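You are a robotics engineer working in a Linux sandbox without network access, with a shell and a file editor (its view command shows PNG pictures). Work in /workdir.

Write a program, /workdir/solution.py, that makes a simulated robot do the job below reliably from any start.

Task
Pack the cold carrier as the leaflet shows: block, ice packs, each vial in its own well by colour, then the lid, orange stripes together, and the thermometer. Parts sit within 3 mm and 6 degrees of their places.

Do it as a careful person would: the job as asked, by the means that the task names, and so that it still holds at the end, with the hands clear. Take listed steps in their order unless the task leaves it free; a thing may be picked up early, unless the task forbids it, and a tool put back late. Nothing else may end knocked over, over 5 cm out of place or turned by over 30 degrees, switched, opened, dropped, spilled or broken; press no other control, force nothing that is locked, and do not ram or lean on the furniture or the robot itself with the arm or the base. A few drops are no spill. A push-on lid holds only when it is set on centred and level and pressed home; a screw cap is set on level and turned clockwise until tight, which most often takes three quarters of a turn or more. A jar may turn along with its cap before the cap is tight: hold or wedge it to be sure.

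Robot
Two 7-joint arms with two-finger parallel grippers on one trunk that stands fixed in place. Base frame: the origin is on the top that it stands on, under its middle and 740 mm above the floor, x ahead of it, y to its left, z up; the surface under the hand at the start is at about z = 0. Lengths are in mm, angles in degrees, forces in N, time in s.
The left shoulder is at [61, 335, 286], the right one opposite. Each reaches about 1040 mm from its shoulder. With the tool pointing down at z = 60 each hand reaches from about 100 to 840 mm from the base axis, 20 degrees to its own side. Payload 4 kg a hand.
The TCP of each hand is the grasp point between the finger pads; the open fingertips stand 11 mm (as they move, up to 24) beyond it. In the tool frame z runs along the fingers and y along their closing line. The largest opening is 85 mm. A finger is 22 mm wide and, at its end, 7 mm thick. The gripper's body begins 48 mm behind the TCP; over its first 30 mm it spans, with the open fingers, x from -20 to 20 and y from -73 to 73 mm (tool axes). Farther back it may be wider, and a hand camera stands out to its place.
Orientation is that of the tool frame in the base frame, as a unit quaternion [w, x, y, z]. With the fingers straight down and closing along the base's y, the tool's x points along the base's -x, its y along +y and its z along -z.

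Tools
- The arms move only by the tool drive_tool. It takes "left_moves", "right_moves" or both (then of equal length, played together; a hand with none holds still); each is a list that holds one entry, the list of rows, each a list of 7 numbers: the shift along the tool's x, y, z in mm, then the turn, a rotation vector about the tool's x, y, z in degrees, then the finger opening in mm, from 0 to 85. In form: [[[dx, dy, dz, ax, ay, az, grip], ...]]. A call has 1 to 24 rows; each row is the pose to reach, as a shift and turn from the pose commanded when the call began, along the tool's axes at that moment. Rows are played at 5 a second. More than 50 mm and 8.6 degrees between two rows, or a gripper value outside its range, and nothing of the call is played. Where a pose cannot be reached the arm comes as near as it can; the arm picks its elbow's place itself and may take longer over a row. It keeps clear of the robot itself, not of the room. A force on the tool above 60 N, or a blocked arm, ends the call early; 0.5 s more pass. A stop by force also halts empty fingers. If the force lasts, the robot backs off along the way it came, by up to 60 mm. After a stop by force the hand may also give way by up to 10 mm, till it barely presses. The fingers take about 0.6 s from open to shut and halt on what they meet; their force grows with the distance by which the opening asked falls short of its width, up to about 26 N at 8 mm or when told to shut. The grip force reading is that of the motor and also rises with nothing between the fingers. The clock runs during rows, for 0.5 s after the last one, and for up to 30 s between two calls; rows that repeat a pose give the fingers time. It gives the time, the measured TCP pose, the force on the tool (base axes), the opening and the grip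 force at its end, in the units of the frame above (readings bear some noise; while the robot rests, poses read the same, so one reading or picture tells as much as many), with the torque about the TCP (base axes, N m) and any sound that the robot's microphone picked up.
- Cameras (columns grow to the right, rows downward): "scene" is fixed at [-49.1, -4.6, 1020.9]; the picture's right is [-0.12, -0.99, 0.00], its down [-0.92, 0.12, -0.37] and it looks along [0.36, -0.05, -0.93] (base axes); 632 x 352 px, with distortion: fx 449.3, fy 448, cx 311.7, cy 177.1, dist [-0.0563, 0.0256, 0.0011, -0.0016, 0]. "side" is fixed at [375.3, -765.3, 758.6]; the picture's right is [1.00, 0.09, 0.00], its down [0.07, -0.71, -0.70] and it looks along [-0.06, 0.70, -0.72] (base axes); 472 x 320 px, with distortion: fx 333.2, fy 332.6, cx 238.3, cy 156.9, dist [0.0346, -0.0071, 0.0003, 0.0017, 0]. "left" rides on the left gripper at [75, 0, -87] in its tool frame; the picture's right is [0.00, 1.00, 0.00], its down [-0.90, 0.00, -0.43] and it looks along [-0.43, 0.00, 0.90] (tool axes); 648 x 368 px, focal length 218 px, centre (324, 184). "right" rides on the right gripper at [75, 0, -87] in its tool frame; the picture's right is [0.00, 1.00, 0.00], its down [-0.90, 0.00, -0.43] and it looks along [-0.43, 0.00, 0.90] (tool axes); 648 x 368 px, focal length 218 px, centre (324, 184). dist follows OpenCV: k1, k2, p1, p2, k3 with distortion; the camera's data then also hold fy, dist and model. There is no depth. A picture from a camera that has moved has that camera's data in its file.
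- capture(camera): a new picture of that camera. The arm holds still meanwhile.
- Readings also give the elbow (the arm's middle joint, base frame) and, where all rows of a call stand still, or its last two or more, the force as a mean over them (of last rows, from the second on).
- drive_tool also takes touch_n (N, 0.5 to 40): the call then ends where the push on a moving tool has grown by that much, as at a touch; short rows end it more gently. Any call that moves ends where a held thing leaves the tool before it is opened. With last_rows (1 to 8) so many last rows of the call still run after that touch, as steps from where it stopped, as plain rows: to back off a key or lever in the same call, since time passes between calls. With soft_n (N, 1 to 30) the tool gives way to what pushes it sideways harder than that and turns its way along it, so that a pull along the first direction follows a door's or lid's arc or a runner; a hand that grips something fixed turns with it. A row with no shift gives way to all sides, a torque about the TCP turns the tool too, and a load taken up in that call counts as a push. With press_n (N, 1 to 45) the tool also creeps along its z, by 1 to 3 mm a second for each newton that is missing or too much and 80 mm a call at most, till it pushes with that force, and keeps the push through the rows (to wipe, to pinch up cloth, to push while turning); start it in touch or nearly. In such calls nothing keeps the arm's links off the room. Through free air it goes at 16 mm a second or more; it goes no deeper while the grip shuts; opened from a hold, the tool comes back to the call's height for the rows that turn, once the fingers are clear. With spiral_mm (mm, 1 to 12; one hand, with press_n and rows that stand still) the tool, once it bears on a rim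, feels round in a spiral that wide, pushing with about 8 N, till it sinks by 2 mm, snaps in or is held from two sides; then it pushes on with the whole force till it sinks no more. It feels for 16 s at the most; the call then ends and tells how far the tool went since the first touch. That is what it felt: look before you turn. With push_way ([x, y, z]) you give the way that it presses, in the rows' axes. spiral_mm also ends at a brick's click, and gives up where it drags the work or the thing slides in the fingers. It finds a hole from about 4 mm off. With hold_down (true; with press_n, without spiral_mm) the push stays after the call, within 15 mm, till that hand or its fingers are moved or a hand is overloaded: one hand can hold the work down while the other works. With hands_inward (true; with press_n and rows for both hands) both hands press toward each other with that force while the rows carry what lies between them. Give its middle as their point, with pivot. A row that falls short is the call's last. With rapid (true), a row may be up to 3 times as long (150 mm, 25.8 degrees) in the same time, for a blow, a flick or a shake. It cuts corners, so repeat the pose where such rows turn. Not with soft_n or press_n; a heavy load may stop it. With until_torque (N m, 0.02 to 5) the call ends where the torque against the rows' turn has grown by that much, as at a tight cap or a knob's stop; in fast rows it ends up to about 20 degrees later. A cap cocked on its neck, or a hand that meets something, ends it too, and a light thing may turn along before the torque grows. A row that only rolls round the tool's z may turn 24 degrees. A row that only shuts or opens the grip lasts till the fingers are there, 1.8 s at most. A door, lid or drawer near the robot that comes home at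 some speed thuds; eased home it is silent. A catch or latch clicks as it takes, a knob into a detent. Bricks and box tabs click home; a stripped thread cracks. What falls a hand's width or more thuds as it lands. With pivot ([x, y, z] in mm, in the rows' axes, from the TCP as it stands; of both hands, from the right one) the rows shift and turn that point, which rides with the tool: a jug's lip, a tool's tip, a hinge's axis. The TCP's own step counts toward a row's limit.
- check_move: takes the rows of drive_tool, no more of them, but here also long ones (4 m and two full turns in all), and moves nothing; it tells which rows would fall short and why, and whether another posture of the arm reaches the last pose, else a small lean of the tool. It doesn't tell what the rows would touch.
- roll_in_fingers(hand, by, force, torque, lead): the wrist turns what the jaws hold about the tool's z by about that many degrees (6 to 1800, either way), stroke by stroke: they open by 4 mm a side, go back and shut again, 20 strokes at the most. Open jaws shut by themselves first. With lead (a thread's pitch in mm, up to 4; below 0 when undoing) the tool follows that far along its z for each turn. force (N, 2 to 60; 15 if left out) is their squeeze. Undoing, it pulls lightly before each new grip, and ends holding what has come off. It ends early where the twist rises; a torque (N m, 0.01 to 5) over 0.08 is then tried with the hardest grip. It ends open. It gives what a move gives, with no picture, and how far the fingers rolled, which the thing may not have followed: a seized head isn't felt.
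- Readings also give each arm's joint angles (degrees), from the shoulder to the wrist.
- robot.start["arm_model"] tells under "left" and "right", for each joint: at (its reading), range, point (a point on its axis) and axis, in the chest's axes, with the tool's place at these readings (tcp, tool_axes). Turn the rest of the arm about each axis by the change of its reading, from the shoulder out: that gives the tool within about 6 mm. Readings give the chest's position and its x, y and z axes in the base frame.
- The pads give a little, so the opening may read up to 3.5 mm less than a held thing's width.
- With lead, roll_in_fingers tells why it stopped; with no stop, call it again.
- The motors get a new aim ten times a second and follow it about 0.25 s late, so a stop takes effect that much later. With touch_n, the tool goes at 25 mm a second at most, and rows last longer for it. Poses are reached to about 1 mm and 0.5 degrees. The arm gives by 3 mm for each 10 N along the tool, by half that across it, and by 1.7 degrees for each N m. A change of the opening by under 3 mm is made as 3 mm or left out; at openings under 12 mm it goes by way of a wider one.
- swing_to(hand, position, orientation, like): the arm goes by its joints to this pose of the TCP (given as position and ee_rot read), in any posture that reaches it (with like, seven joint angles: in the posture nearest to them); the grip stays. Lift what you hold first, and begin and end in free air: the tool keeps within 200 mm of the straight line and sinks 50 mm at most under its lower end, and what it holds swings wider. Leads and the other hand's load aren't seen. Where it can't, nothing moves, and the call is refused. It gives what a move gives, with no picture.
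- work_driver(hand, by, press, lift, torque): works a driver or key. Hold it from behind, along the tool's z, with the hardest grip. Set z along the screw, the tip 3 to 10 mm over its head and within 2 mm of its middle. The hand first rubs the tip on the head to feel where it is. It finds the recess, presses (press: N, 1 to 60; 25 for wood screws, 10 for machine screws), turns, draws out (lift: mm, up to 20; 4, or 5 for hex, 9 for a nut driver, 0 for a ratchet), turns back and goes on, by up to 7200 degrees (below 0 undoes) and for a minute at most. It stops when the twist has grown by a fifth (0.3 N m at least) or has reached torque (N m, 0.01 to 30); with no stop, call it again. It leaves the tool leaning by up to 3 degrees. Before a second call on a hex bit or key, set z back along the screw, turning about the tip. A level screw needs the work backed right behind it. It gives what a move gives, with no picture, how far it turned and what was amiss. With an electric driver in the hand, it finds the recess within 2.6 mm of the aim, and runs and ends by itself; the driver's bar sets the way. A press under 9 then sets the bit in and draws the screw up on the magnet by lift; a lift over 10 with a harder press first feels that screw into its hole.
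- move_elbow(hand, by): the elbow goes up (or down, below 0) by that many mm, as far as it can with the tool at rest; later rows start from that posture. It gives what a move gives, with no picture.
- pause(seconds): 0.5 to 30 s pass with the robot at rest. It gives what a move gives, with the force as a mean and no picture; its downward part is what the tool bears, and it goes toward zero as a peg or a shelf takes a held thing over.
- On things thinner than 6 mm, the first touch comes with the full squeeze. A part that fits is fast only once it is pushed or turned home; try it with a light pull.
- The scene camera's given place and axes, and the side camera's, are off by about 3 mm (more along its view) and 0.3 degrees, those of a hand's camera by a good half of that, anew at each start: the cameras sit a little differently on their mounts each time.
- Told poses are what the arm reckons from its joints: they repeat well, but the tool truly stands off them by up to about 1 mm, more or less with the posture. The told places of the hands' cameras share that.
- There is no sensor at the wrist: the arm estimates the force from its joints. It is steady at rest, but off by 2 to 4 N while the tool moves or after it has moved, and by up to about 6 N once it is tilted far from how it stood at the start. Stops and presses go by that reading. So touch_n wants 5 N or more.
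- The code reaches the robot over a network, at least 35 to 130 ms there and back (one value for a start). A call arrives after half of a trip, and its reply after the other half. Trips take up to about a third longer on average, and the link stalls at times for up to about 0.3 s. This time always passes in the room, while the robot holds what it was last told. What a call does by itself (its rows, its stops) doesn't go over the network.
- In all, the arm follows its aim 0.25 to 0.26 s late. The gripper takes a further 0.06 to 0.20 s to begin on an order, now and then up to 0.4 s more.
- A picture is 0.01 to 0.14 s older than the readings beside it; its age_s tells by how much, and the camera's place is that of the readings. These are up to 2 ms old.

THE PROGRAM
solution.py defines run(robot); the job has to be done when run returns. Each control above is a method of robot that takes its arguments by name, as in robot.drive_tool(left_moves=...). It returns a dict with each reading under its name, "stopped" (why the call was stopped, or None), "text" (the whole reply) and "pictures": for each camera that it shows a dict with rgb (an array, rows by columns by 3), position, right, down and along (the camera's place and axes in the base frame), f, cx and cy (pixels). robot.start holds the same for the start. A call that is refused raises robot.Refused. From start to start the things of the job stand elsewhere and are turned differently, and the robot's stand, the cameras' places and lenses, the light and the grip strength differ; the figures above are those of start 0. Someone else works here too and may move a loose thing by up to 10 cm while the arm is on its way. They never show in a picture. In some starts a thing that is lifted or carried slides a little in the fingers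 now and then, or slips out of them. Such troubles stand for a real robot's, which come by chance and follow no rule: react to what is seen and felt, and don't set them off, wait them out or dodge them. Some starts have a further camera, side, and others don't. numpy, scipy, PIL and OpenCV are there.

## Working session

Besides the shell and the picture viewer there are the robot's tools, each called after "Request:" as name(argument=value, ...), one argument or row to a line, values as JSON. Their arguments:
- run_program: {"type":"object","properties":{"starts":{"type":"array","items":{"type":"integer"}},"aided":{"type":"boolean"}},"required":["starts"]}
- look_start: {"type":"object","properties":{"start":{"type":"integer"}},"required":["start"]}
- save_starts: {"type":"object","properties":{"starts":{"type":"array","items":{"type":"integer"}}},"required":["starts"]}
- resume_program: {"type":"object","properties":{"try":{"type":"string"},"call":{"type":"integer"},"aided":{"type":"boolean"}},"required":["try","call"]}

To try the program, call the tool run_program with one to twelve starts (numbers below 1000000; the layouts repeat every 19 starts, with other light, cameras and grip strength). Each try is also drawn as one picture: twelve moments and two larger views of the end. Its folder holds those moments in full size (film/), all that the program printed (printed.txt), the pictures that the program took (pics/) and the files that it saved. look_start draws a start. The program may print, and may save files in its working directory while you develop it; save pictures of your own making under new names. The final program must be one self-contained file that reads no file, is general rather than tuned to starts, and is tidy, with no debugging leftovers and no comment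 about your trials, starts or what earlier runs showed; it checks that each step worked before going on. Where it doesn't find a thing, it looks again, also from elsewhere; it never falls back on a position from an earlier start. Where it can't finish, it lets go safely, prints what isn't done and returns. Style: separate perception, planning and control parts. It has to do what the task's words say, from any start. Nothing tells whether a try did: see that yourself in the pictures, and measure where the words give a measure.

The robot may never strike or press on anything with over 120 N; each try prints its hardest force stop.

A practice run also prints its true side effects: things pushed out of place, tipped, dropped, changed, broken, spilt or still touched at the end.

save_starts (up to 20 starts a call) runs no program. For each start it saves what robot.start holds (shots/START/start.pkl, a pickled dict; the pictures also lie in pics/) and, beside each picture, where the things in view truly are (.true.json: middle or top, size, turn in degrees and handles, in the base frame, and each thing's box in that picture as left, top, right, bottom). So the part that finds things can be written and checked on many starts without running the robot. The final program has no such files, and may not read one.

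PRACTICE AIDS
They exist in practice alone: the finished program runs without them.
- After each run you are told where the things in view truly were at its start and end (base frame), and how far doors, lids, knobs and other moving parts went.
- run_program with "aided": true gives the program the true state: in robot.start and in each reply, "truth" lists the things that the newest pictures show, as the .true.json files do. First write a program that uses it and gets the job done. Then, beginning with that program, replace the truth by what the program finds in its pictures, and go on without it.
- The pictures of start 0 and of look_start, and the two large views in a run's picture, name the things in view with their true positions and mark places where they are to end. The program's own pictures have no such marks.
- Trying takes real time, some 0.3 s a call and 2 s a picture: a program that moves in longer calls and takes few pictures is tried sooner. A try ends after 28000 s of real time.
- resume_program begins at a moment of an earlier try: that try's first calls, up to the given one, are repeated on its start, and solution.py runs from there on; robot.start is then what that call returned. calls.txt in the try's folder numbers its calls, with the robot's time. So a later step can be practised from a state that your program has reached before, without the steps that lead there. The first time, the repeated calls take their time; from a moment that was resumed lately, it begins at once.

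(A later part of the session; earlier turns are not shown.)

View /workdir/view/a.png

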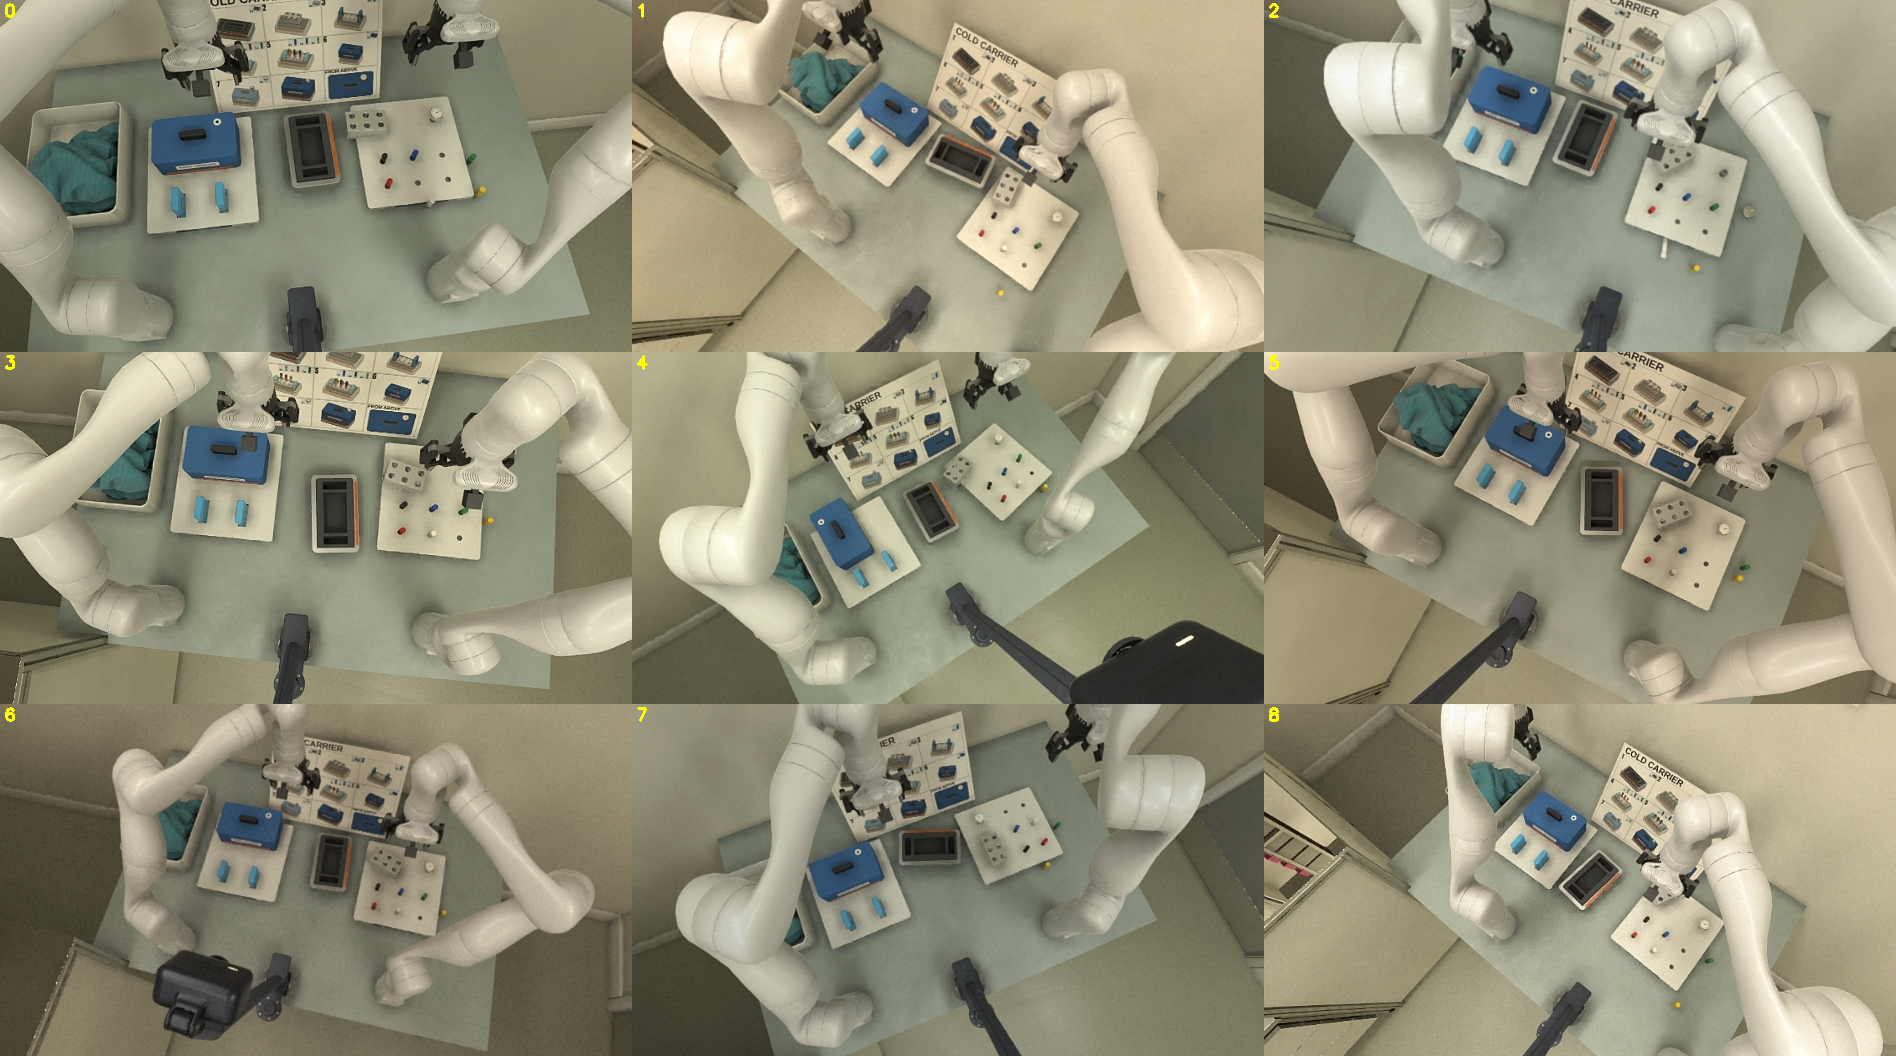

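View /workdir/view/b.png

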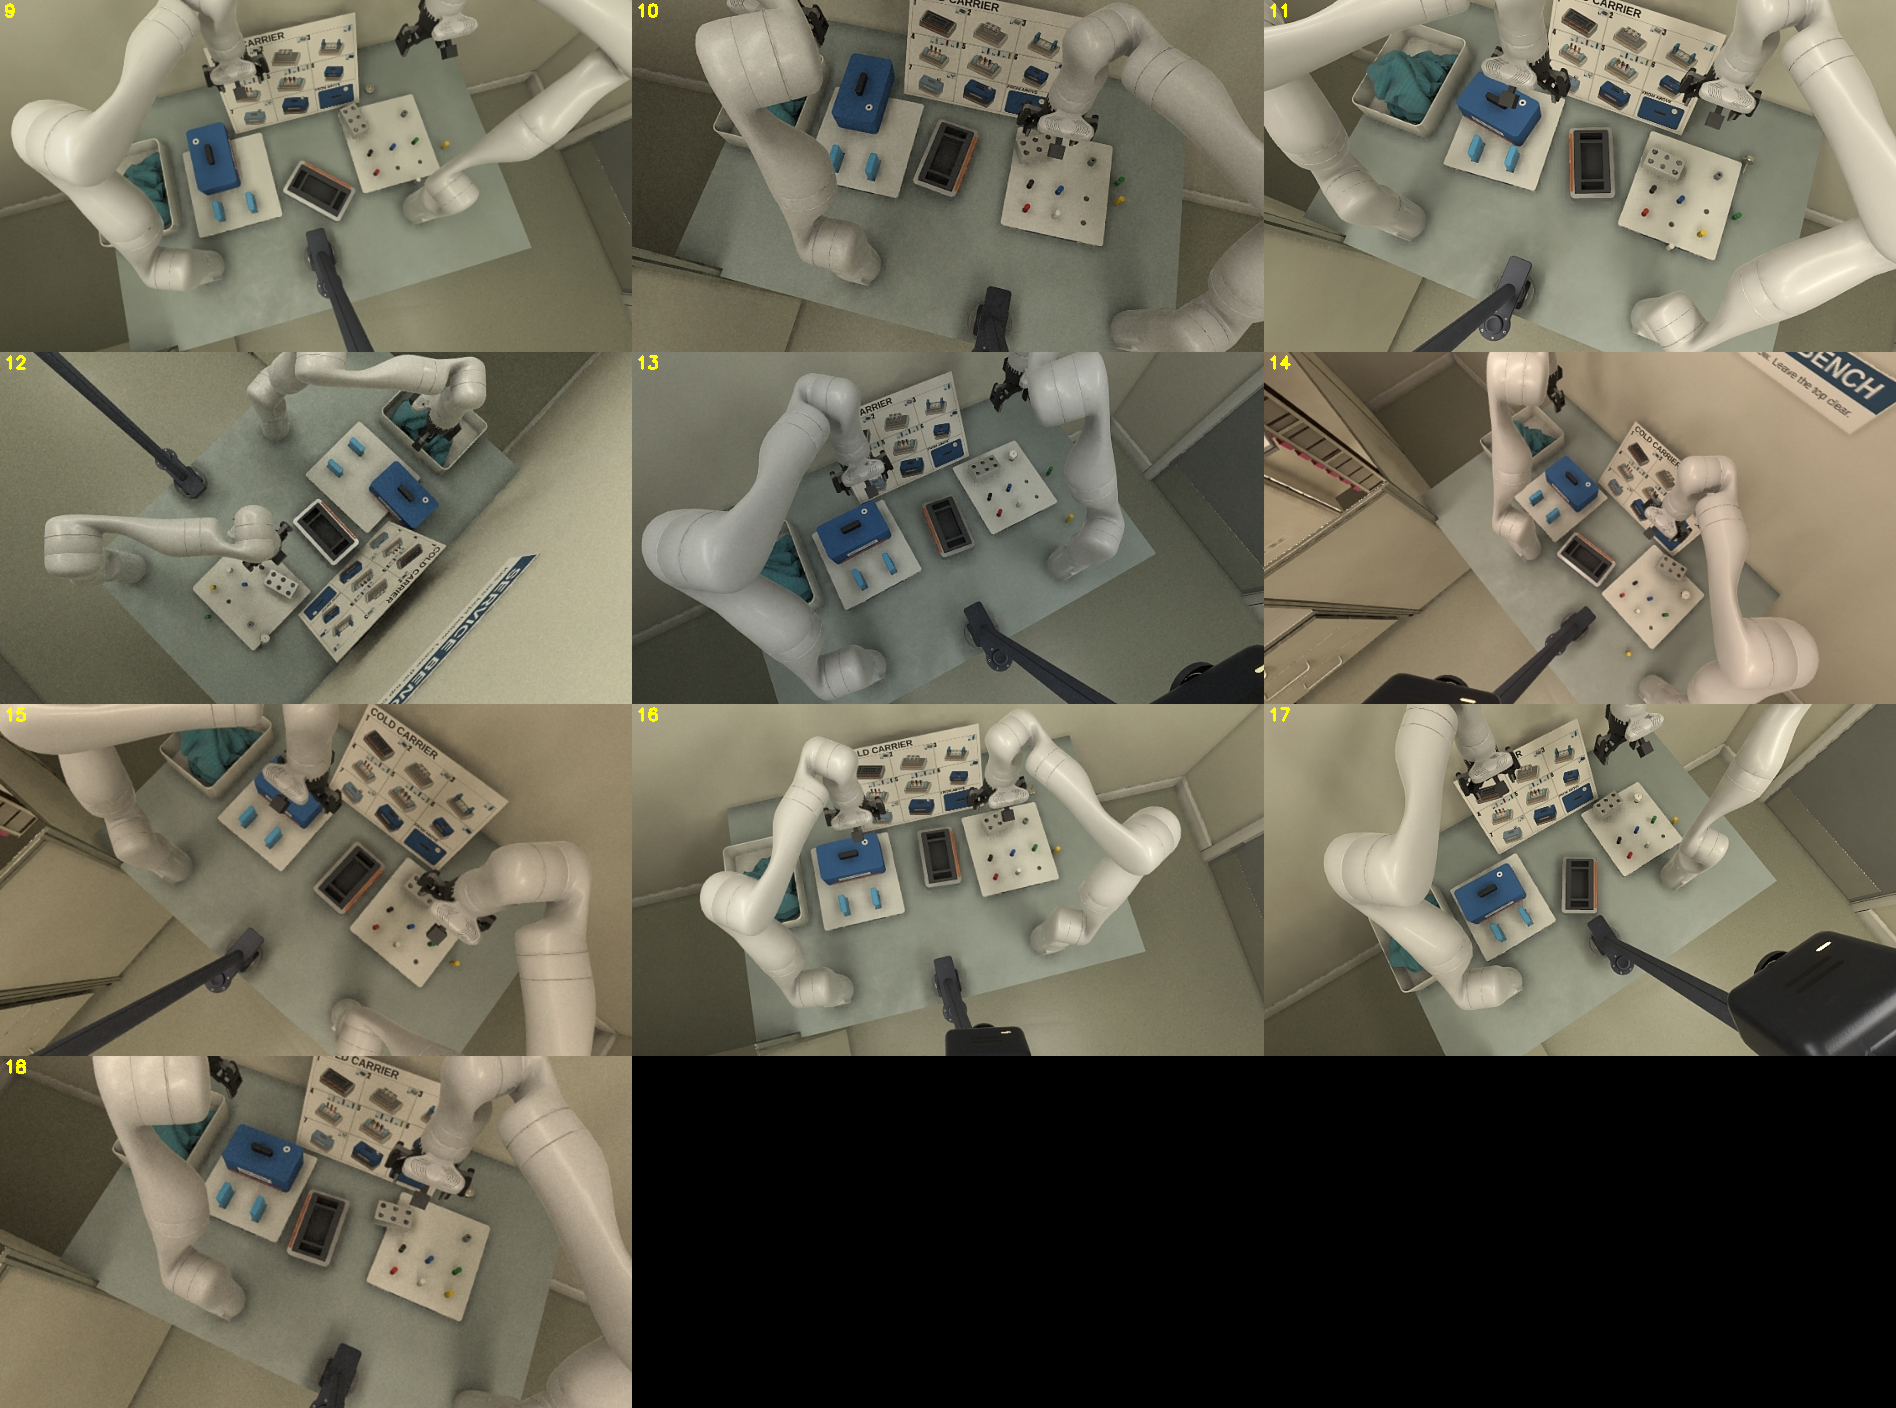

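View /workdir/view/c.png

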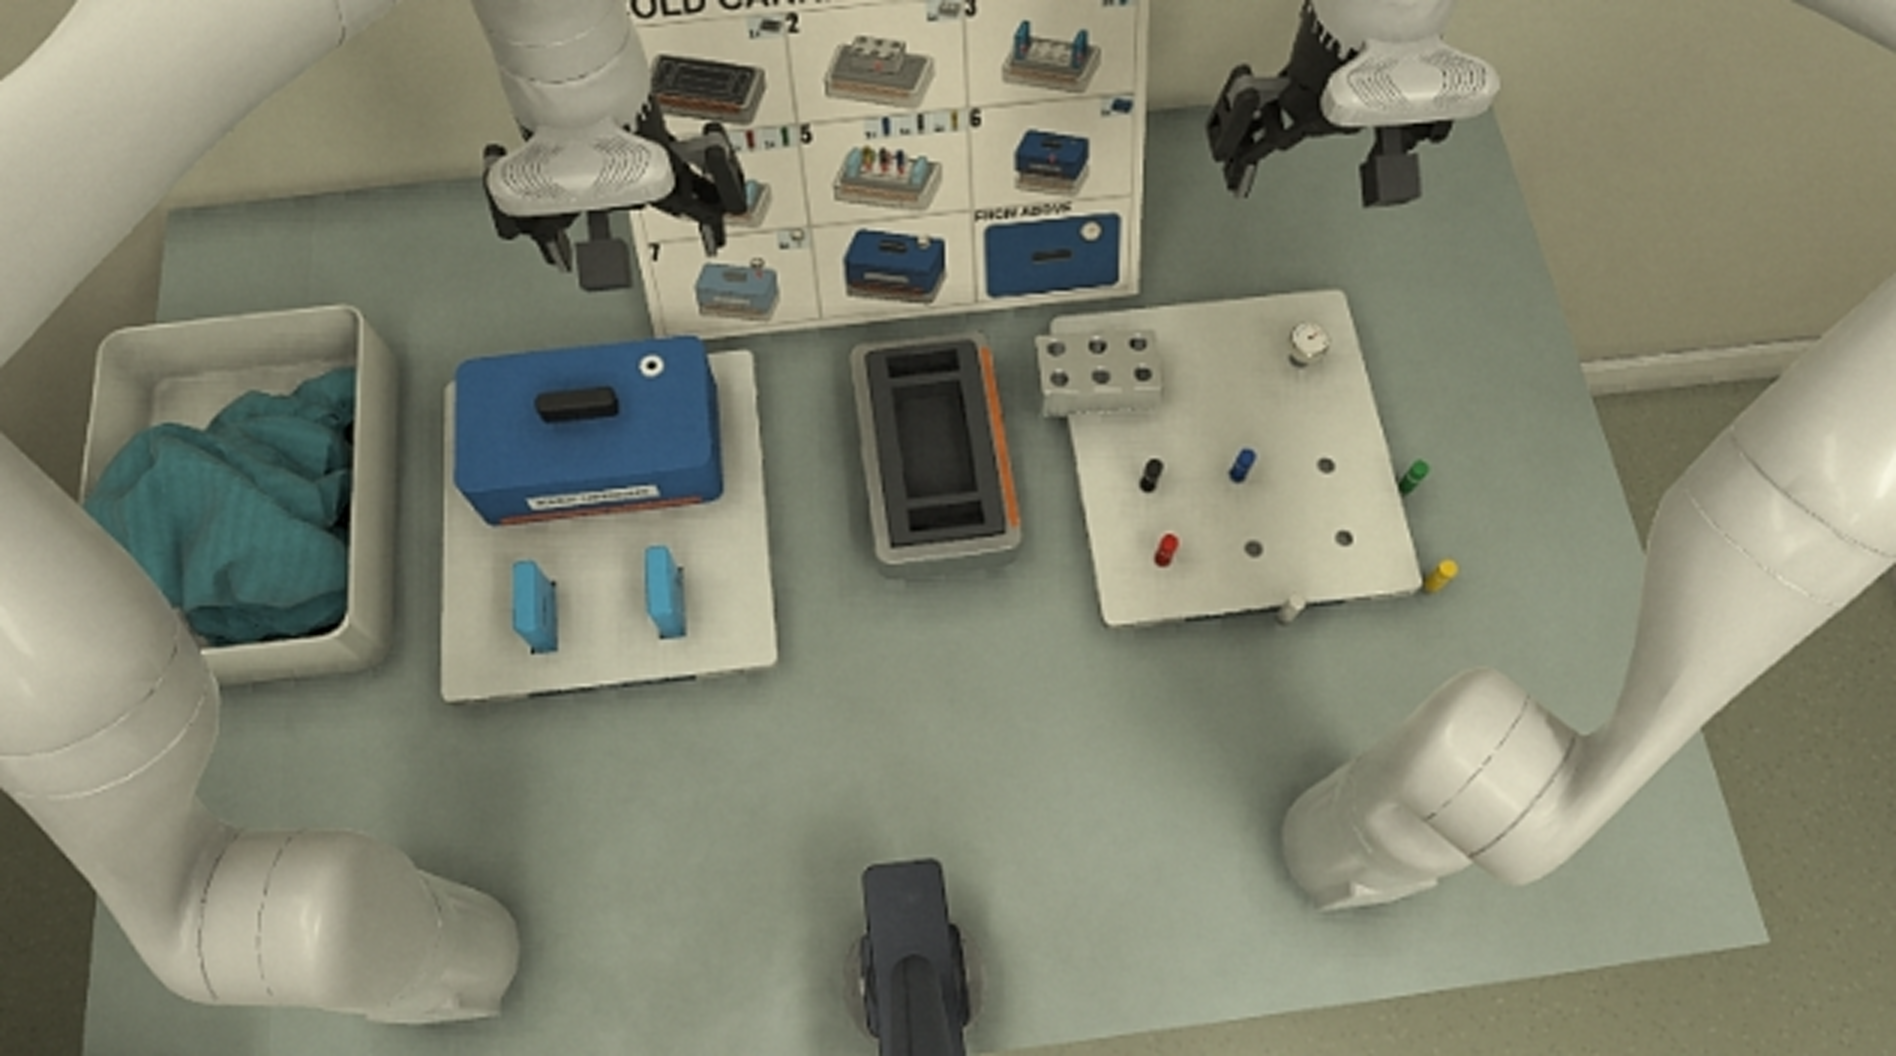

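```bash
cd /workdir; cat > dev/tr.py <<'E'
import json,glob,sys,pickle
def truth(s):
    seen={}
    for f in sorted(glob.glob(f'/workdir/shots/{s}/pics/*.true.json')):
        for t in json.load(open(f))['things']:
            seen[(t['name'],tuple(t['centre']) if 'centre' in t else None)]=t
    return list(seen.values())
if __name__=='__main__':
  for s in sys.argv[1:]:
    d=pickle.load(open(f'/workdir/shots/{s}/start.pkl','rb'))
    print('==',s,d['left_position'],d['right_position'],d['chest position'],list(d['pictures']), d['pictures']['scene']['position'], d['pictures']['left']['f'])
    for t in sorted(truth(s),key=lambda t:t['name']):
        if 'shirt' in t['name']: print('  ',t['name'],t['centre'],t.get('top_z')); continue
        print('  ',t['name'],t.get('centre'),t.get('size'),t.get('yaw'),t.get('tilt'),t.get('foot_top_z'),{k:v for k,v in t.items() if k not in('name','centre','size','yaw','tilt','foot_top_z','box')} or '')
E
python3 dev/tr.py 0 1 2 3 4 5 6 7 8 9
```

```text
== 0 [443.1, 121.1, 308.1] [446.3, -310.4, 311.3] [-0.1, 0.2, 285.9] ['scene', 'right', 'left', 'side'] [ -49.1   -4.6 1020.9] 218.3
   cold block [458.0, -204.0, 37.0] [98.0, 54.0, 42.0] 87.0 0 [16.0, 58.0] 
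   cold carrier base [408.0, -63.0, 26.0] [196.0, 116.0, 52.0] 1.0 0 [0.0, 52.0] 
   cold carrier leaflet [644.0, -50.0, 133.0] [420.0, 193.0, 265.0] -90.0 0 [0.0, 265.0] 
   cold carrier lid [447.0, 208.0, 63.0] [196.0, 116.0, 94.0] -90.0 0 [16.0, 110.0] 
   dial thermometer [462.0, -383.0, 28.0] [32.0, 32.0, 48.0] -90.0 0 [4.0, 52.0] 
   frozen vial [362.0, -233.0, 29.0] [13.0, 13.0, 50.0] -90.0 0 [4.0, 54.0] 
   frozen vial [362.0, -308.0, 29.0] [13.0, 13.0, 50.0] -90.0 0 [4.0, 54.0] 
   frozen vial [337.0, -446.0, 25.0] [13.0, 13.0, 50.0] 2.0 0 [0.0, 50.0] 
   frozen vial [297.0, -233.0, 29.0] [13.0, 13.0, 50.0] -90.0 0 [4.0, 54.0] 
   frozen vial [240.0, -323.0, 25.0] [13.0, 13.0, 50.0] 106.0 0 [0.0, 50.0] 
   frozen vial [251.0, -446.0, 25.0] [13.0, 13.0, 50.0] -2.0 0 [0.0, 50.0] 
   ice pack [307.0, 258.0, 37.0] [18.0, 56.0, 66.0] -90.0 0 [4.0, 70.0] 
   ice pack [307.0, 158.0, 37.0] [18.0, 56.0, 66.0] -90.0 0 [4.0, 70.0] 
   ice pack board [387.0, 208.0, 8.0] [260.0, 280.0, 16.0] -90.0 0 [0.0, 16.0] 
   teal t-shirt [404.0, 480.0, 49.0] 150.0
   vial board [387.0, -308.0, 19.0] [260.0, 280.0, 38.0] -90.0 0 [0.0, 38.0] 
== 1 [421.7, 447.6, 354.4] [456.3, -55.9, 260.6] [-0.2, 0.0, 286.0] ['scene', 'right', 'left', 'side'] [  81.4  -57.6 1016.4] 218.3
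   cold block [450.0, -17.0, 37.0] [98.0, 54.0, 42.0] -170.0 0 [16.0, 58.0] 
   cold carrier base [445.0, 147.0, 26.0] [196.0, 116.0, 52.0] 101.0 0 [0.0, 52.0] 
   cold carrier leaflet [644.0, 150.0, 133.0] [420.0, 193.0, 265.0] -90.0 0 [0.0, 265.0] 
   cold carrier lid [447.0, 408.0, 63.0] [196.0, 116.0, 94.0] -90.0 0 [16.0, 110.0] 
   dial thermometer [462.0, -183.0, 28.0] [32.0, 32.0, 48.0] -90.0 0 [4.0, 52.0] 
   frozen vial [362.0, -33.0, 29.0] [13.0, 13.0, 50.0] -90.0 0 [4.0, 54.0] 
   frozen vial [362.0, -108.0, 29.0] [13.0, 13.0, 50.0] -90.0 0 [4.0, 54.0] 
   frozen vial [362.0, -183.0, 29.0] [13.0, 13.0, 50.0] -90.0 0 [4.0, 54.0] 
   frozen vial [297.0, -33.0, 29.0] [13.0, 13.0, 50.0] -90.0 0 [4.0, 54.0] 
   frozen vial [297.0, -108.0, 29.0] [13.0, 13.0, 50.0] -90.0 0 [4.0, 54.0] 
   frozen vial [191.0, -167.0, 25.0] [13.0, 13.0, 50.0] 2.0 0 [0.0, 50.0] 
   ice pack [307.0, 458.0, 37.0] [18.0, 56.0, 66.0] -90.0 0 [4.0, 70.0] 
   ice pack [307.0, 358.0, 37.0] [18.0, 56.0, 66.0] -90.0 0 [4.0, 70.0] 
   ice pack board [387.0, 408.0, 8.0] [260.0, 280.0, 16.0] -90.0 0 [0.0, 16.0] 
   teal t-shirt [404.0, 680.0, 49.0] 150.0
   vial board [387.0, -108.0, 19.0] [260.0, 280.0, 38.0] -90.0 0 [0.0, 38.0] 
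== 2 [432.0, 440.8, 287.5] [374.5, 31.4, 330.1] [0.0, -0.1, 285.9] ['scene', 'right', 'left', 'side'] [  39.8   73.6 1068.7] 218.3
   cold block [450.0, -43.0, 37.0] [98.0, 54.0, 42.0] 138.0 0 [16.0, 58.0] 
   cold carrier base [422.0, 193.0, 26.0] [196.0, 116.0, 52.0] -2.0 0 [0.0, 52.0] 
   cold carrier lid [446.0, 419.0, 63.0] [196.0, 116.0, 94.0] -91.0 0 [16.0, 110.0] 
   dial thermometer [390.0, -278.0, 24.0] [32.0, 32.0, 48.0] 44.0 180 [0.0, 48.0] 
   frozen vial [362.0, -33.0, 29.0] [13.0, 13.0, 50.0] -90.0 0 [4.0, 54.0] 
   frozen vial [362.0, -108.0, 29.0] [13.0, 13.0, 50.0] -90.0 0 [4.0, 54.0] 
   frozen vial [362.0, -183.0, 29.0] [13.0, 13.0, 50.0] -90.0 0 [4.0, 54.0] 
   frozen vial [297.0, -33.0, 29.0] [13.0, 13.0, 50.0] -90.0 0 [4.0, 54.0] 
   frozen vial [222.0, -98.0, 6.0] [13.0, 13.0, 50.0] 101.0 89 [-3.0, 16.0] 
   frozen vial [196.0, -181.0, 25.0] [13.0, 13.0, 50.0] -135.0 0 [0.0, 50.0] 
   ice pack [307.0, 471.0, 37.0] [18.0, 56.0, 66.0] -91.0 0 [4.0, 70.0] 
   ice pack [306.0, 371.0, 37.0] [18.0, 56.0, 66.0] -91.0 0 [4.0, 70.0] 
   ice pack board [386.0, 420.0, 8.0] [260.0, 280.0, 16.0] -91.0 0 [0.0, 16.0] 
   laundry basket [427.0, 688.0, 43.0] [286.0, 214.0, 85.0] 0.0 0 [0.0, 85.0] 
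   teal t-shirt [404.0, 680.0, 49.0] 150.0
   vial board [387.0, -108.0, 19.0] [260.0, 280.0, 38.0] -90.0 0 [0.0, 38.0] 
== 3 [448.6, 101.3, 295.3] [376.3, -264.1, 350.0] [0.2, -0.2, 285.7] ['scene', 'right', 'left', 'side'] [ 136.3  -36.2 1127.5] 218.3
   cold block [435.0, -230.0, 37.0] [98.0, 54.0, 42.0] 78.0 0 [16.0, 58.0] 
   cold carrier base [324.0, -65.0, 26.0] [196.0, 116.0, 52.0] 7.0 0 [0.0, 52.0] 
   cold carrier leaflet [644.0, -50.0, 133.0] [420.0, 193.0, 265.0] -90.0 0 [0.0, 265.0] 
   cold carrier lid [440.0, 214.0, 63.0] [196.0, 116.0, 94.0] -90.0 0 [16.0, 110.0] 
   dial thermometer [540.0, -506.0, 24.0] [32.0, 32.0, 48.0] 20.0 180 [0.0, 48.0] 
   frozen vial [362.0, -233.0, 29.0] [13.0, 13.0, 50.0] -90.0 0 [4.0, 54.0] 
   frozen vial [362.0, -308.0, 29.0] [13.0, 13.0, 50.0] -90.0 0 [4.0, 54.0] 
   frozen vial [362.0, -383.0, 29.0] [13.0, 13.0, 50.0] -90.0 0 [4.0, 54.0] 
   frozen vial [297.0, -233.0, 29.0] [13.0, 13.0, 50.0] -90.0 0 [4.0, 54.0] 
   frozen vial [297.0, -308.0, 29.0] [13.0, 13.0, 50.0] -90.0 0 [4.0, 54.0] 
   frozen vial [344.0, -447.0, 25.0] [13.0, 13.0, 50.0] 108.0 0 [0.0, 50.0] 
   ice pack [300.0, 264.0, 37.0] [18.0, 56.0, 66.0] -90.0 0 [4.0, 70.0] 
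   ice pack [300.0, 164.0, 37.0] [18.0, 56.0, 66.0] -90.0 0 [4.0, 70.0] 
   ice pack board [380.0, 214.0, 8.0] [260.0, 280.0, 16.0] -90.0 0 [0.0, 16.0] 
   vial board [387.0, -308.0, 19.0] [260.0, 280.0, 38.0] -90.0 0 [0.0, 38.0] 
== 4 [455.6, 61.0, 363.5] [430.8, -332.8, 310.2] [-0.0, 0.3, 285.7] ['scene', 'right', 'left', 'side'] [  -3.    84.3 1045.6] 218.3
   cold block [396.0, -228.0, 37.0] [98.0, 54.0, 42.0] 110.0 0 [16.0, 58.0] 
   cold carrier base [325.0, -77.0, 26.0] [196.0, 116.0, 52.0] -4.0 0 [0.0, 52.0] 
   cold carrier leaflet [594.0, -100.0, 133.0] [420.0, 193.0, 265.0] -90.0 0 [0.0, 265.0] 
   cold carrier lid [399.0, 201.0, 63.0] [196.0, 116.0, 94.0] 1.0 0 [16.0, 110.0] 
   dial thermometer [426.0, -416.0, 28.0] [32.0, 32.0, 48.0] -78.0 0 [4.0, 52.0] 
   frozen vial [297.0, -290.0, 29.0] [13.0, 13.0, 50.0] -78.0 0 [4.0, 54.0] 
   frozen vial [313.0, -363.0, 29.0] [13.0, 13.0, 50.0] -78.0 0 [4.0, 54.0] 
   frozen vial [328.0, -437.0, 29.0] [13.0, 13.0, 50.0] -78.0 0 [4.0, 54.0] 
   frozen vial [233.0, -304.0, 29.0] [13.0, 13.0, 50.0] -78.0 0 [4.0, 54.0] 
   frozen vial [249.0, -377.0, 29.0] [13.0, 13.0, 50.0] -78.0 0 [4.0, 54.0] 
   frozen vial [193.0, -444.0, 25.0] [13.0, 13.0, 50.0] -61.0 0 [0.0, 50.0] 
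   ice pack [250.0, 219.0, 37.0] [18.0, 56.0, 66.0] -90.0 0 [4.0, 70.0] 
   ice pack [249.0, 119.0, 37.0] [18.0, 56.0, 66.0] -90.0 0 [4.0, 70.0] 
   ice pack board [330.0, 169.0, 8.0] [260.0, 280.0, 16.0] -90.0 0 [0.0, 16.0] 
   vial board [337.0, -358.0, 19.0] [260.0, 280.0, 38.0] -78.0 0 [0.0, 38.0] 
== 5 [444.5, 117.7, 259.1] [471.6, -270.2, 325.2] [-0.2, 0.0, 286.0] ['scene', 'right', 'left', 'side'] [  88.9 -126.7 1086.9] 218.3
   cold block [440.0, -238.0, 37.0] [98.0, 54.0, 42.0] -44.0 0 [16.0, 58.0] 
   cold carrier base [390.0, -51.0, 26.0] [196.0, 116.0, 52.0] 25.0 0 [0.0, 52.0] 
   cold carrier leaflet [644.0, -50.0, 133.0] [420.0, 193.0, 265.0] -90.0 0 [0.0, 265.0] 
   cold carrier lid [448.0, 211.0, 63.0] [196.0, 116.0, 94.0] -92.0 0 [16.0, 110.0] 
   dial thermometer [462.0, -383.0, 28.0] [32.0, 32.0, 48.0] -90.0 0 [4.0, 52.0] 
   frozen vial [362.0, -233.0, 29.0] [13.0, 13.0, 50.0] -90.0 0 [4.0, 54.0] 
   frozen vial [362.0, -308.0, 29.0] [13.0, 13.0, 50.0] -90.0 0 [4.0, 54.0] 
   frozen vial [396.0, -479.0, 25.0] [13.0, 13.0, 50.0] -11.0 0 [0.0, 50.0] 
   frozen vial [297.0, -233.0, 29.0] [13.0, 13.0, 50.0] -90.0 0 [4.0, 54.0] 
   frozen vial [297.0, -308.0, 29.0] [13.0, 13.0, 50.0] -90.0 0 [4.0, 54.0] 
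   frozen vial [359.0, -471.0, 25.0] [13.0, 13.0, 50.0] 147.0 0 [0.0, 50.0] 
   ice pack [309.0, 266.0, 37.0] [18.0, 56.0, 66.0] -92.0 0 [4.0, 70.0] 
   ice pack [306.0, 166.0, 37.0] [18.0, 56.0, 66.0] -92.0 0 [4.0, 70.0] 
   ice pack board [388.0, 213.0, 8.0] [260.0, 280.0, 16.0] -92.0 0 [0.0, 16.0] 
   teal t-shirt [404.0, 480.0, 49.0] 150.0
   vial board [387.0, -308.0, 19.0] [260.0, 280.0, 38.0] -90.0 0 [0.0, 38.0] 
== 6 [456.8, 53.9, 366.0] [377.6, -262.4, 359.6] [-0.1, 0.2, 285.9] ['scene', 'right', 'left', 'side'] [-154.  -139.8 1374.8] 218.3
   cold block [448.0, -246.0, 37.0] [98.0, 54.0, 42.0] 69.0 0 [16.0, 58.0] 
   cold carrier base [413.0, -72.0, 26.0] [196.0, 116.0, 52.0] 5.0 0 [0.0, 52.0] 
   cold carrier leaflet [646.0, -33.0, 133.0] [420.0, 193.0, 265.0] -90.0 0 [0.0, 265.0] 
   cold carrier lid [472.0, 213.0, 63.0] [196.0, 116.0, 94.0] -89.0 0 [16.0, 110.0] 
   dial thermometer [462.0, -383.0, 28.0] [32.0, 32.0, 48.0] -90.0 0 [4.0, 52.0] 
   frozen vial [362.0, -233.0, 29.0] [13.0, 13.0, 50.0] -90.0 0 [4.0, 54.0] 
   frozen vial [362.0, -308.0, 29.0] [13.0, 13.0, 50.0] -90.0 0 [4.0, 54.0] 
   frozen vial [362.0, -383.0, 29.0] [13.0, 13.0, 50.0] -90.0 0 [4.0, 54.0] 
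   frozen vial [297.0, -233.0, 29.0] [13.0, 13.0, 50.0] -90.0 0 [4.0, 54.0] 
   frozen vial [297.0, -308.0, 29.0] [13.0, 13.0, 50.0] -90.0 0 [4.0, 54.0] 
   frozen vial [320.0, -448.0, 25.0] [13.0, 13.0, 50.0] -157.0 0 [0.0, 50.0] 
   ice pack [302.0, 257.0, 37.0] [18.0, 56.0, 66.0] -89.0 0 [4.0, 70.0] 
   ice pack [304.0, 157.0, 37.0] [18.0, 56.0, 66.0] -89.0 0 [4.0, 70.0] 
   ice pack board [383.0, 208.0, 8.0] [260.0, 280.0, 16.0] -89.0 0 [0.0, 16.0] 
   vial board [387.0, -308.0, 19.0] [260.0, 280.0, 38.0] -90.0 0 [0.0, 38.0] 
== 7 [457.8, 43.7, 365.4] [437.5, -438.0, 330.8] [0.0, -0.1, 285.6] ['scene', 'right', 'left', 'side'] [  79.2   44.3 1069.1] 218.3
   cold block [348.0, -234.0, 37.0] [98.0, 54.0, 42.0] 0.0 0 [16.0, 58.0] 
   cold carrier base [433.0, -50.0, 26.0] [196.0, 116.0, 52.0] 70.0 0 [0.0, 52.0] 
   cold carrier leaflet [644.0, -50.0, 133.0] [420.0, 193.0, 265.0] -90.0 0 [0.0, 265.0] 
   cold carrier lid [449.0, 216.0, 63.0] [196.0, 116.0, 94.0] -89.0 0 [16.0, 110.0] 
   dial thermometer [463.0, -234.0, 28.0] [32.0, 32.0, 48.0] 0.0 0 [4.0, 52.0] 
   frozen vial [313.0, -334.0, 29.0] [13.0, 13.0, 50.0] 0.0 0 [4.0, 54.0] 
   frozen vial [388.0, -334.0, 29.0] [13.0, 13.0, 50.0] 0.0 0 [4.0, 54.0] 
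   frozen vial [349.0, -466.0, 25.0] [13.0, 13.0, 50.0] -158.0 0 [0.0, 50.0] 
   frozen vial [313.0, -399.0, 29.0] [13.0, 13.0, 50.0] 0.0 0 [4.0, 54.0] 
   frozen vial [388.0, -399.0, 29.0] [13.0, 13.0, 50.0] 0.0 0 [4.0, 54.0] 
   frozen vial [239.0, -370.0, 25.0] [13.0, 13.0, 50.0] -164.0 0 [0.0, 50.0] 
   ice pack [308.0, 263.0, 37.0] [18.0, 56.0, 66.0] -89.0 0 [4.0, 70.0] 
   ice pack [310.0, 163.0, 37.0] [18.0, 56.0, 66.0] -89.0 0 [4.0, 70.0] 
   ice pack board [389.0, 215.0, 8.0] [260.0, 280.0, 16.0] -89.0 0 [0.0, 16.0] 
   vial board [388.0, -309.0, 19.0] [260.0, 280.0, 38.0] 0.0 0 [0.0, 38.0] 
== 8 [489.9, 571.2, 262.6] [376.1, 8.0, 306.8] [0.0, -0.1, 285.7] ['scene', 'right', 'left', 'side'] [  43.6    4.  1066.9] 218.3
   cold block [473.0, -27.0, 37.0] [98.0, 54.0, 42.0] -26.0 0 [16.0, 58.0] 
   cold carrier base [357.0, 193.0, 26.0] [196.0, 116.0, 52.0] -7.0 0 [0.0, 52.0] 
   cold carrier lid [445.0, 419.0, 63.0] [196.0, 116.0, 94.0] -88.0 0 [16.0, 110.0] 
   dial thermometer [455.0, -180.0, 28.0] [32.0, 32.0, 48.0] -92.0 0 [4.0, 52.0] 
   frozen vial [360.0, -27.0, 29.0] [13.0, 13.0, 50.0] -92.0 0 [4.0, 54.0] 
   frozen vial [357.0, -102.0, 29.0] [13.0, 13.0, 50.0] -92.0 0 [4.0, 54.0] 
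   frozen vial [375.0, -256.0, 25.0] [13.0, 13.0, 50.0] 59.0 0 [0.0, 50.0] 
   frozen vial [295.0, -25.0, 29.0] [13.0, 13.0, 50.0] -92.0 0 [4.0, 54.0] 
   frozen vial [292.0, -100.0, 29.0] [13.0, 13.0, 50.0] -92.0 0 [4.0, 54.0] 
   frozen vial [203.0, -244.0, 25.0] [13.0, 13.0, 50.0] -71.0 0 [0.0, 50.0] 
   ice pack [303.0, 465.0, 37.0] [18.0, 56.0, 66.0] -88.0 0 [4.0, 70.0] 
   ice pack [306.0, 365.0, 37.0] [18.0, 56.0, 66.0] -88.0 0 [4.0, 70.0] 
   ice pack board [385.0, 417.0, 8.0] [260.0, 280.0, 16.0] -88.0 0 [0.0, 16.0] 
   laundry basket [427.0, 688.0, 43.0] [286.0, 214.0, 85.0] 0.0 0 [0.0, 85.0] 
   teal t-shirt [404.0, 680.0, 49.0] 150.0
   vial board [382.0, -103.0, 19.0] [260.0, 280.0, 38.0] -92.0 0 [0.0, 38.0] 
== 9 [452.1, 83.3, 300.3] [408.0, -359.3, 341.6] [-0.0, -0.1, 285.8] ['scene', 'right', 'left', 'side'] [   1.5   28.5 1081.8] 218.3
   cold block [376.0, -215.0, 37.0] [98.0, 54.0, 42.0] 12.0 0 [16.0, 58.0] 
   cold carrier base [189.0, -48.0, 26.0] [196.0, 116.0, 52.0] 46.0 0 [0.0, 52.0] 
   cold carrier leaflet [544.0, -50.0, 133.0] [420.0, 193.0, 265.0] -90.0 0 [0.0, 265.0] 
   cold carrier lid [367.0, 237.0, 63.0] [196.0, 116.0, 94.0] 0.0 0 [16.0, 110.0] 
   dial thermometer [483.0, -307.0, 24.0] [32.0, 32.0, 48.0] 48.0 180 [0.0, 48.0] 
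   frozen vial [262.0, -233.0, 29.0] [13.0, 13.0, 50.0] -90.0 0 [4.0, 54.0] 
   frozen vial [262.0, -308.0, 29.0] [13.0, 13.0, 50.0] -90.0 0 [4.0, 54.0] 
   frozen vial [262.0, -383.0, 29.0] [13.0, 13.0, 50.0] -90.0 0 [4.0, 54.0] 
   frozen vial [197.0, -233.0, 29.0] [13.0, 13.0, 50.0] -90.0 0 [4.0, 54.0] 
   frozen vial [139.0, -347.0, 25.0] [13.0, 13.0, 50.0] 113.0 0 [0.0, 50.0] 
   frozen vial [225.0, -474.0, 25.0] [13.0, 13.0, 50.0] -148.0 0 [0.0, 50.0] 
   ice pack [207.0, 258.0, 37.0] [18.0, 56.0, 66.0] -90.0 0 [4.0, 70.0] 
   ice pack [207.0, 158.0, 37.0] [18.0, 56.0, 66.0] -90.0 0 [4.0, 70.0] 
   ice pack board [287.0, 208.0, 8.0] [260.0, 280.0, 16.0] -90.0 0 [0.0, 16.0] 
   vial board [287.0, -308.0, 19.0] [260.0, 280.0, 38.0] -90.0 0 [0.0, 38.0] 
```

```bash
cd /workdir; python3 dev/tr.py 10 11 12 13 14 15 16 17 18 | sed 's/\.0//g'
```

```text
== 10 [432.8, 516.6, 355.6] [375.4, -21.3, 277.3] [-0, -0.2, 285.7] ['scene', 'right', 'left', 'side'] [ -29.1   99.  1052.4] 218.3
   cold block [455, -27, 37] [98, 54, 42] 118 0 [16, 58] 
   cold carrier base [373, 193, 26] [196, 116, 52] -7 0 [0, 52] 
   cold carrier leaflet [644, 150, 133] [420, 193, 265] -90 0 [0, 265] 
   cold carrier lid [497, 452, 63] [196, 116, 94] -178 0 [16, 110] 
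   dial thermometer [595, -79, 16] [32, 32, 48] -86 90 [-1, 33] 
   frozen vial [353, -31, 29] [13, 13, 50] -89 0 [4, 54] 
   frozen vial [354, -106, 29] [13, 13, 50] -89 0 [4, 54] 
   frozen vial [417, -255, 25] [13, 13, 50] -22 0 [0, 50] 
   frozen vial [288, -32, 29] [13, 13, 50] -89 0 [4, 54] 
   frozen vial [289, -107, 29] [13, 13, 50] -89 0 [4, 54] 
   frozen vial [364, -259, 25] [13, 13, 50] -147 0 [0, 50] 
   ice pack [300, 470, 37] [18, 56, 66] -90 0 [4, 70] 
   ice pack [301, 370, 37] [18, 56, 66] -90 0 [4, 70] 
   ice pack board [380, 421, 8] [260, 280, 16] -90 0 [0, 16] 
   teal t-shirt [404, 680, 49] 150
   vial board [379, -106, 19] [260, 280, 38] -89 0 [0, 38] 
== 11 [369.3, 71.4, 346.8] [475.1, -264.7, 315.7] [0, 0, 285.7] ['scene', 'right', 'left', 'side'] [  20.3 -153.4 1073.7] 218.3
   cold block [436, -237, 37] [98, 54, 42] 85 0 [16, 58] 
   cold carrier base [373, -60, 26] [196, 116, 52] -158 0 [0, 52] 
   cold carrier leaflet [644, -50, 133] [420, 193, 265] -90 0 [0, 265] 
   cold carrier lid [422, 223, 63] [196, 116, 94] -99 0 [16, 110] 
   dial thermometer [524, -449, 16] [32, 32, 48] -97 90 [-6, 38] 
   frozen vial [362, -233, 29] [13, 13, 50] -90 0 [4, 54] 
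   frozen vial [362, -308, 29] [13, 13, 50] -90 0 [4, 54] 
   frozen vial [373, -456, 25] [13, 13, 50] -86 0 [0, 50] 
   frozen vial [297, -233, 29] [13, 13, 50] -90 0 [4, 54] 
   frozen vial [238, -320, 25] [13, 13, 50] -66 0 [0, 50] 
   frozen vial [297, -383, 29] [13, 13, 50] -90 0 [4, 54] 
   ice pack [297, 237, 37] [18, 56, 66] -85 0 [4, 70] 
   ice pack [305, 137, 37] [18, 56, 66] -85 0 [4, 70] 
   ice pack board [381, 194, 8] [260, 280, 16] -85 0 [0, 16] 
   vial board [387, -308, 19] [260, 280, 38] -90 0 [0, 38] 
== 12 [461.8, 553.1, 275.2] [374.9, 29.7, 316.5] [0, 0.1, 285.8] ['scene', 'right', 'left', 'side'] [ 523.9   34.2 1449.2] 218.3
   cold block [443, -26, 37] [98, 54, 42] 15 0 [16, 58] 
   cold carrier base [428, 188, 26] [196, 116, 52] 177 0 [0, 52] 
   cold carrier lid [526, 439, 63] [196, 116, 94] -3 0 [16, 110] 
   dial thermometer [530, -194, 19] [32, 32, 48] -53 41 [-12, 49] 
   frozen vial [362, -33, 29] [13, 13, 50] -90 0 [4, 54] 
   frozen vial [362, -108, 29] [13, 13, 50] -90 0 [4, 54] 
   frozen vial [350, -260, 25] [13, 13, 50] 141 0 [0, 50] 
   frozen vial [297, -33, 29] [13, 13, 50] -90 0 [4, 54] 
   frozen vial [297, -108, 29] [13, 13, 50] -90 0 [4, 54] 
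   frozen vial [297, -183, 29] [13, 13, 50] -90 0 [4, 54] 
   ice pack [307, 458, 37] [18, 56, 66] -90 0 [4, 70] 
   ice pack [307, 358, 37] [18, 56, 66] -90 0 [4, 70] 
   ice pack board [387, 408, 8] [260, 280, 16] -90 0 [0, 16] 
   laundry basket [427, 688, 43] [286, 214, 85] 0 0 [0, 85] 
   teal t-shirt [404, 680, 49] 150
   vial board [387, -108, 19] [260, 280, 38] -90 0 [0, 38] 
== 13 [445.4, 114.4, 281.4] [512.3, -359.8, 267.9] [-0, -0, 285.8] ['scene', 'right', 'left', 'side'] [   3.   124.7 1030.5] 218.3
   cold block [462, -268, 37] [98, 54, 42] -90 0 [16, 58] 
   cold carrier base [335, -64, 26] [196, 116, 52] 174 0 [0, 52] 
   cold carrier leaflet [644, -50, 133] [420, 193, 265] -90 0 [0, 265] 
   cold carrier lid [441, 210, 63] [196, 116, 94] -88 0 [16, 110] 
   dial thermometer [462, -383, 28] [32, 32, 48] -90 0 [4, 52] 
   frozen vial [362, -233, 29] [13, 13, 50] -90 0 [4, 54] 
   frozen vial [362, -308, 29] [13, 13, 50] -90 0 [4, 54] 
   frozen vial [356, -471, 25] [13, 13, 50] 39 0 [0, 50] 
   frozen vial [297, -233, 29] [13, 13, 50] -90 0 [4, 54] 
   frozen vial [297, -308, 29] [13, 13, 50] -90 0 [4, 54] 
   frozen vial [177, -431, 25] [13, 13, 50] 128 0 [0, 50] 
   ice pack [299, 255, 37] [18, 56, 66] -88 0 [4, 70] 
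   ice pack [303, 155, 37] [18, 56, 66] -88 0 [4, 70] 
   ice pack board [381, 208, 8] [260, 280, 16] -88 0 [0, 16] 
   teal t-shirt [404, 480, 49] 150
   vial board [387, -308, 19] [260, 280, 38] -90 0 [0, 38] 
== 14 [430.3, 616.5, 268.1] [373.6, 44.9, 293.2] [-0.1, 0.1, 285.9] ['scene', 'right', 'left', 'side'] [  12.7   11.9 1088.9] 218.3
   cold block [397, -82, 37] [98, 54, 42] -76 0 [16, 58] 
   cold carrier base [189, 149, 26] [196, 116, 52] 99 0 [0, 52] 
   cold carrier leaflet [544, 150, 133] [420, 193, 265] -90 0 [0, 265] 
   cold carrier lid [347, 408, 63] [196, 116, 94] -90 0 [16, 110] 
   dial thermometer [362, -183, 28] [32, 32, 48] -90 0 [4, 52] 
   frozen vial [262, -33, 29] [13, 13, 50] -90 0 [4, 54] 
   frozen vial [262, -108, 29] [13, 13, 50] -90 0 [4, 54] 
   frozen vial [262, -183, 29] [13, 13, 50] -90 0 [4, 54] 
   frozen vial [197, -33, 29] [13, 13, 50] -90 0 [4, 54] 
   frozen vial [197, -108, 29] [13, 13, 50] -90 0 [4, 54] 
   frozen vial [76, -186, 25] [13, 13, 50] 153 0 [0, 50] 
   ice pack [207, 458, 37] [18, 56, 66] -90 0 [4, 70] 
   ice pack [207, 358, 37] [18, 56, 66] -90 0 [4, 70] 
   laundry basket [327, 688, 43] [286, 214, 85] 0 0 [0, 85] 
   teal t-shirt [304, 680, 49] 150
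   vial board [287, -108, 19] [260, 280, 38] -90 0 [0, 38] 
== 15 [368.6, 72.8, 357.9] [365.2, -280.5, 356.4] [0.1, -0, 285.9] ['scene', 'right', 'left', 'side'] [ 125.  -135.7 1083.8] 218.3
   cold block [462, -268, 37] [98, 54, 42] -90 0 [16, 58] 
   cold carrier base [359, -86, 26] [196, 116, 52] -2 0 [0, 52] 
   cold carrier leaflet [643, -63, 133] [420, 193, 265] -89 0 [0, 265] 
   cold carrier lid [447, 208, 63] [196, 116, 94] -90 0 [16, 110] 
   dial thermometer [462, -383, 28] [32, 32, 48] -90 0 [4, 52] 
   frozen vial [362, -233, 29] [13, 13, 50] -90 0 [4, 54] 
   frozen vial [362, -308, 29] [13, 13, 50] -90 0 [4, 54] 
   frozen vial [362, -383, 29] [13, 13, 50] -90 0 [4, 54] 
   frozen vial [297, -233, 29] [13, 13, 50] -90 0 [4, 54] 
   frozen vial [297, -308, 29] [13, 13, 50] -90 0 [4, 54] 
   frozen vial [362, -467, 25] [13, 13, 50] 2 0 [0, 50] 
   ice pack [307, 258, 37] [18, 56, 66] -90 0 [4, 70] 
   ice pack [307, 158, 37] [18, 56, 66] -90 0 [4, 70] 
   ice pack board [387, 208, 8] [260, 280, 16] -90 0 [0, 16] 
   vial board [387, -308, 19] [260, 280, 38] -90 0 [0, 38] 
== 16 [440.6, 132.3, 342.4] [406.2, -215.9, 353.6] [-0.2, 0.1, 285.8] ['scene', 'right', 'left', 'side'] [ -39.    27.1 1415.5] 218.3
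   cold block [468, -281, 37] [98, 54, 42] -76 0 [16, 58] 
   cold carrier base [395, -67, 26] [196, 116, 52] -4 0 [0, 52] 
   cold carrier leaflet [644, -50, 133] [420, 193, 265] -90 0 [0, 265] 
   cold carrier lid [447, 208, 63] [196, 116, 94] -90 0 [16, 110] 
   dial thermometer [567, -433, 24] [32, 32, 48] 55 180 [0, 48] 
   frozen vial [353, -227, 29] [13, 13, 50] -90 0 [4, 54] 
   frozen vial [353, -302, 29] [13, 13, 50] -90 0 [4, 54] 
   frozen vial [353, -377, 29] [13, 13, 50] -90 0 [4, 54] 
   frozen vial [288, -227, 29] [13, 13, 50] -90 0 [4, 54] 
   frozen vial [288, -302, 29] [13, 13, 50] -90 0 [4, 54] 
   frozen vial [330, -447, 25] [13, 13, 50] 141 0 [0, 50] 
   ice pack [307, 258, 37] [18, 56, 66] -90 0 [4, 70] 
   ice pack [307, 158, 37] [18, 56, 66] -90 0 [4, 70] 
   ice pack board [387, 208, 8] [260, 280, 16] -90 0 [0, 16] 
   vial board [378, -302, 19] [260, 280, 38] -90 0 [0, 38] 
== 17 [455.8, 59, 365.2] [379.3, -260.8, 357.4] [0, -0, 285.8] ['scene', 'right', 'left', 'side'] [ -14.7  124.6 1046.6] 218.3
   cold block [394, -275, 37] [98, 54, 42] 95 0 [16, 58] 
   cold carrier base [201, -31, 26] [196, 116, 52] -33 0 [0, 52] 
   cold carrier leaflet [548, -65, 133] [420, 193, 265] -90 0 [0, 265] 
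   cold carrier lid [325, 232, 63] [196, 116, 94] -92 0 [16, 110] 
   dial thermometer [362, -383, 28] [32, 32, 48] -90 0 [4, 52] 
   frozen vial [262, -233, 29] [13, 13, 50] -90 0 [4, 54] 
   frozen vial [262, -308, 29] [13, 13, 50] -90 0 [4, 54] 
   frozen vial [262, -383, 29] [13, 13, 50] -90 0 [4, 54] 
   frozen vial [197, -233, 29] [13, 13, 50] -90 0 [4, 54] 
   frozen vial [197, -308, 29] [13, 13, 50] -90 0 [4, 54] 
   frozen vial [220, -446, 25] [13, 13, 50] -9 0 [0, 50] 
   ice pack [206, 275, 37] [18, 56, 66] -91 0 [4, 70] 
   ice pack [204, 175, 37] [18, 56, 66] -91 0 [4, 70] 
   ice pack board [285, 223, 8] [260, 280, 16] -91 0 [0, 16] 
   vial board [287, -308, 19] [260, 280, 38] -90 0 [0, 38] 
== 18 [451.9, 503.8, 302.1] [376.1, 11.6, 357] [0, -0.1, 286] ['scene', 'right', 'left', 'side'] [   5.8   70.1 1022.1] 218.3
   cold block [436, 20, 37] [98, 54, 42] 97 0 [16, 58] 
   cold carrier base [328, 190, 26] [196, 116, 52] -175 0 [0, 52] 
   cold carrier lid [447, 408, 63] [196, 116, 94] -90 0 [16, 110] 
   dial thermometer [606, -153, 24] [32, 32, 48] -62 180 [0, 48] 
   frozen vial [362, -33, 29] [13, 13, 50] -90 0 [4, 54] 
   frozen vial [362, -108, 29] [13, 13, 50] -90 0 [4, 54] 
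   frozen vial [362, -183, 29] [13, 13, 50] -90 0 [4, 54] 
   frozen vial [297, -33, 29] [13, 13, 50] -90 0 [4, 54] 
   frozen vial [297, -108, 29] [13, 13, 50] -90 0 [4, 54] 
   frozen vial [297, -183, 29] [13, 13, 50] -90 0 [4, 54] 
   ice pack [307, 458, 37] [18, 56, 66] -90 0 [4, 70] 
   ice pack [307, 358, 37] [18, 56, 66] -90 0 [4, 70] 
   ice pack board [387, 408, 8] [260, 280, 16] -90 0 [0, 16] 
   laundry basket [427, 688, 43] [286, 214, 85] 0 0 [0, 85] 
   teal t-shirt [404, 680, 49] 150
   vial board [387, -108, 19] [260, 280, 38] -90 0 [0, 38] 
```

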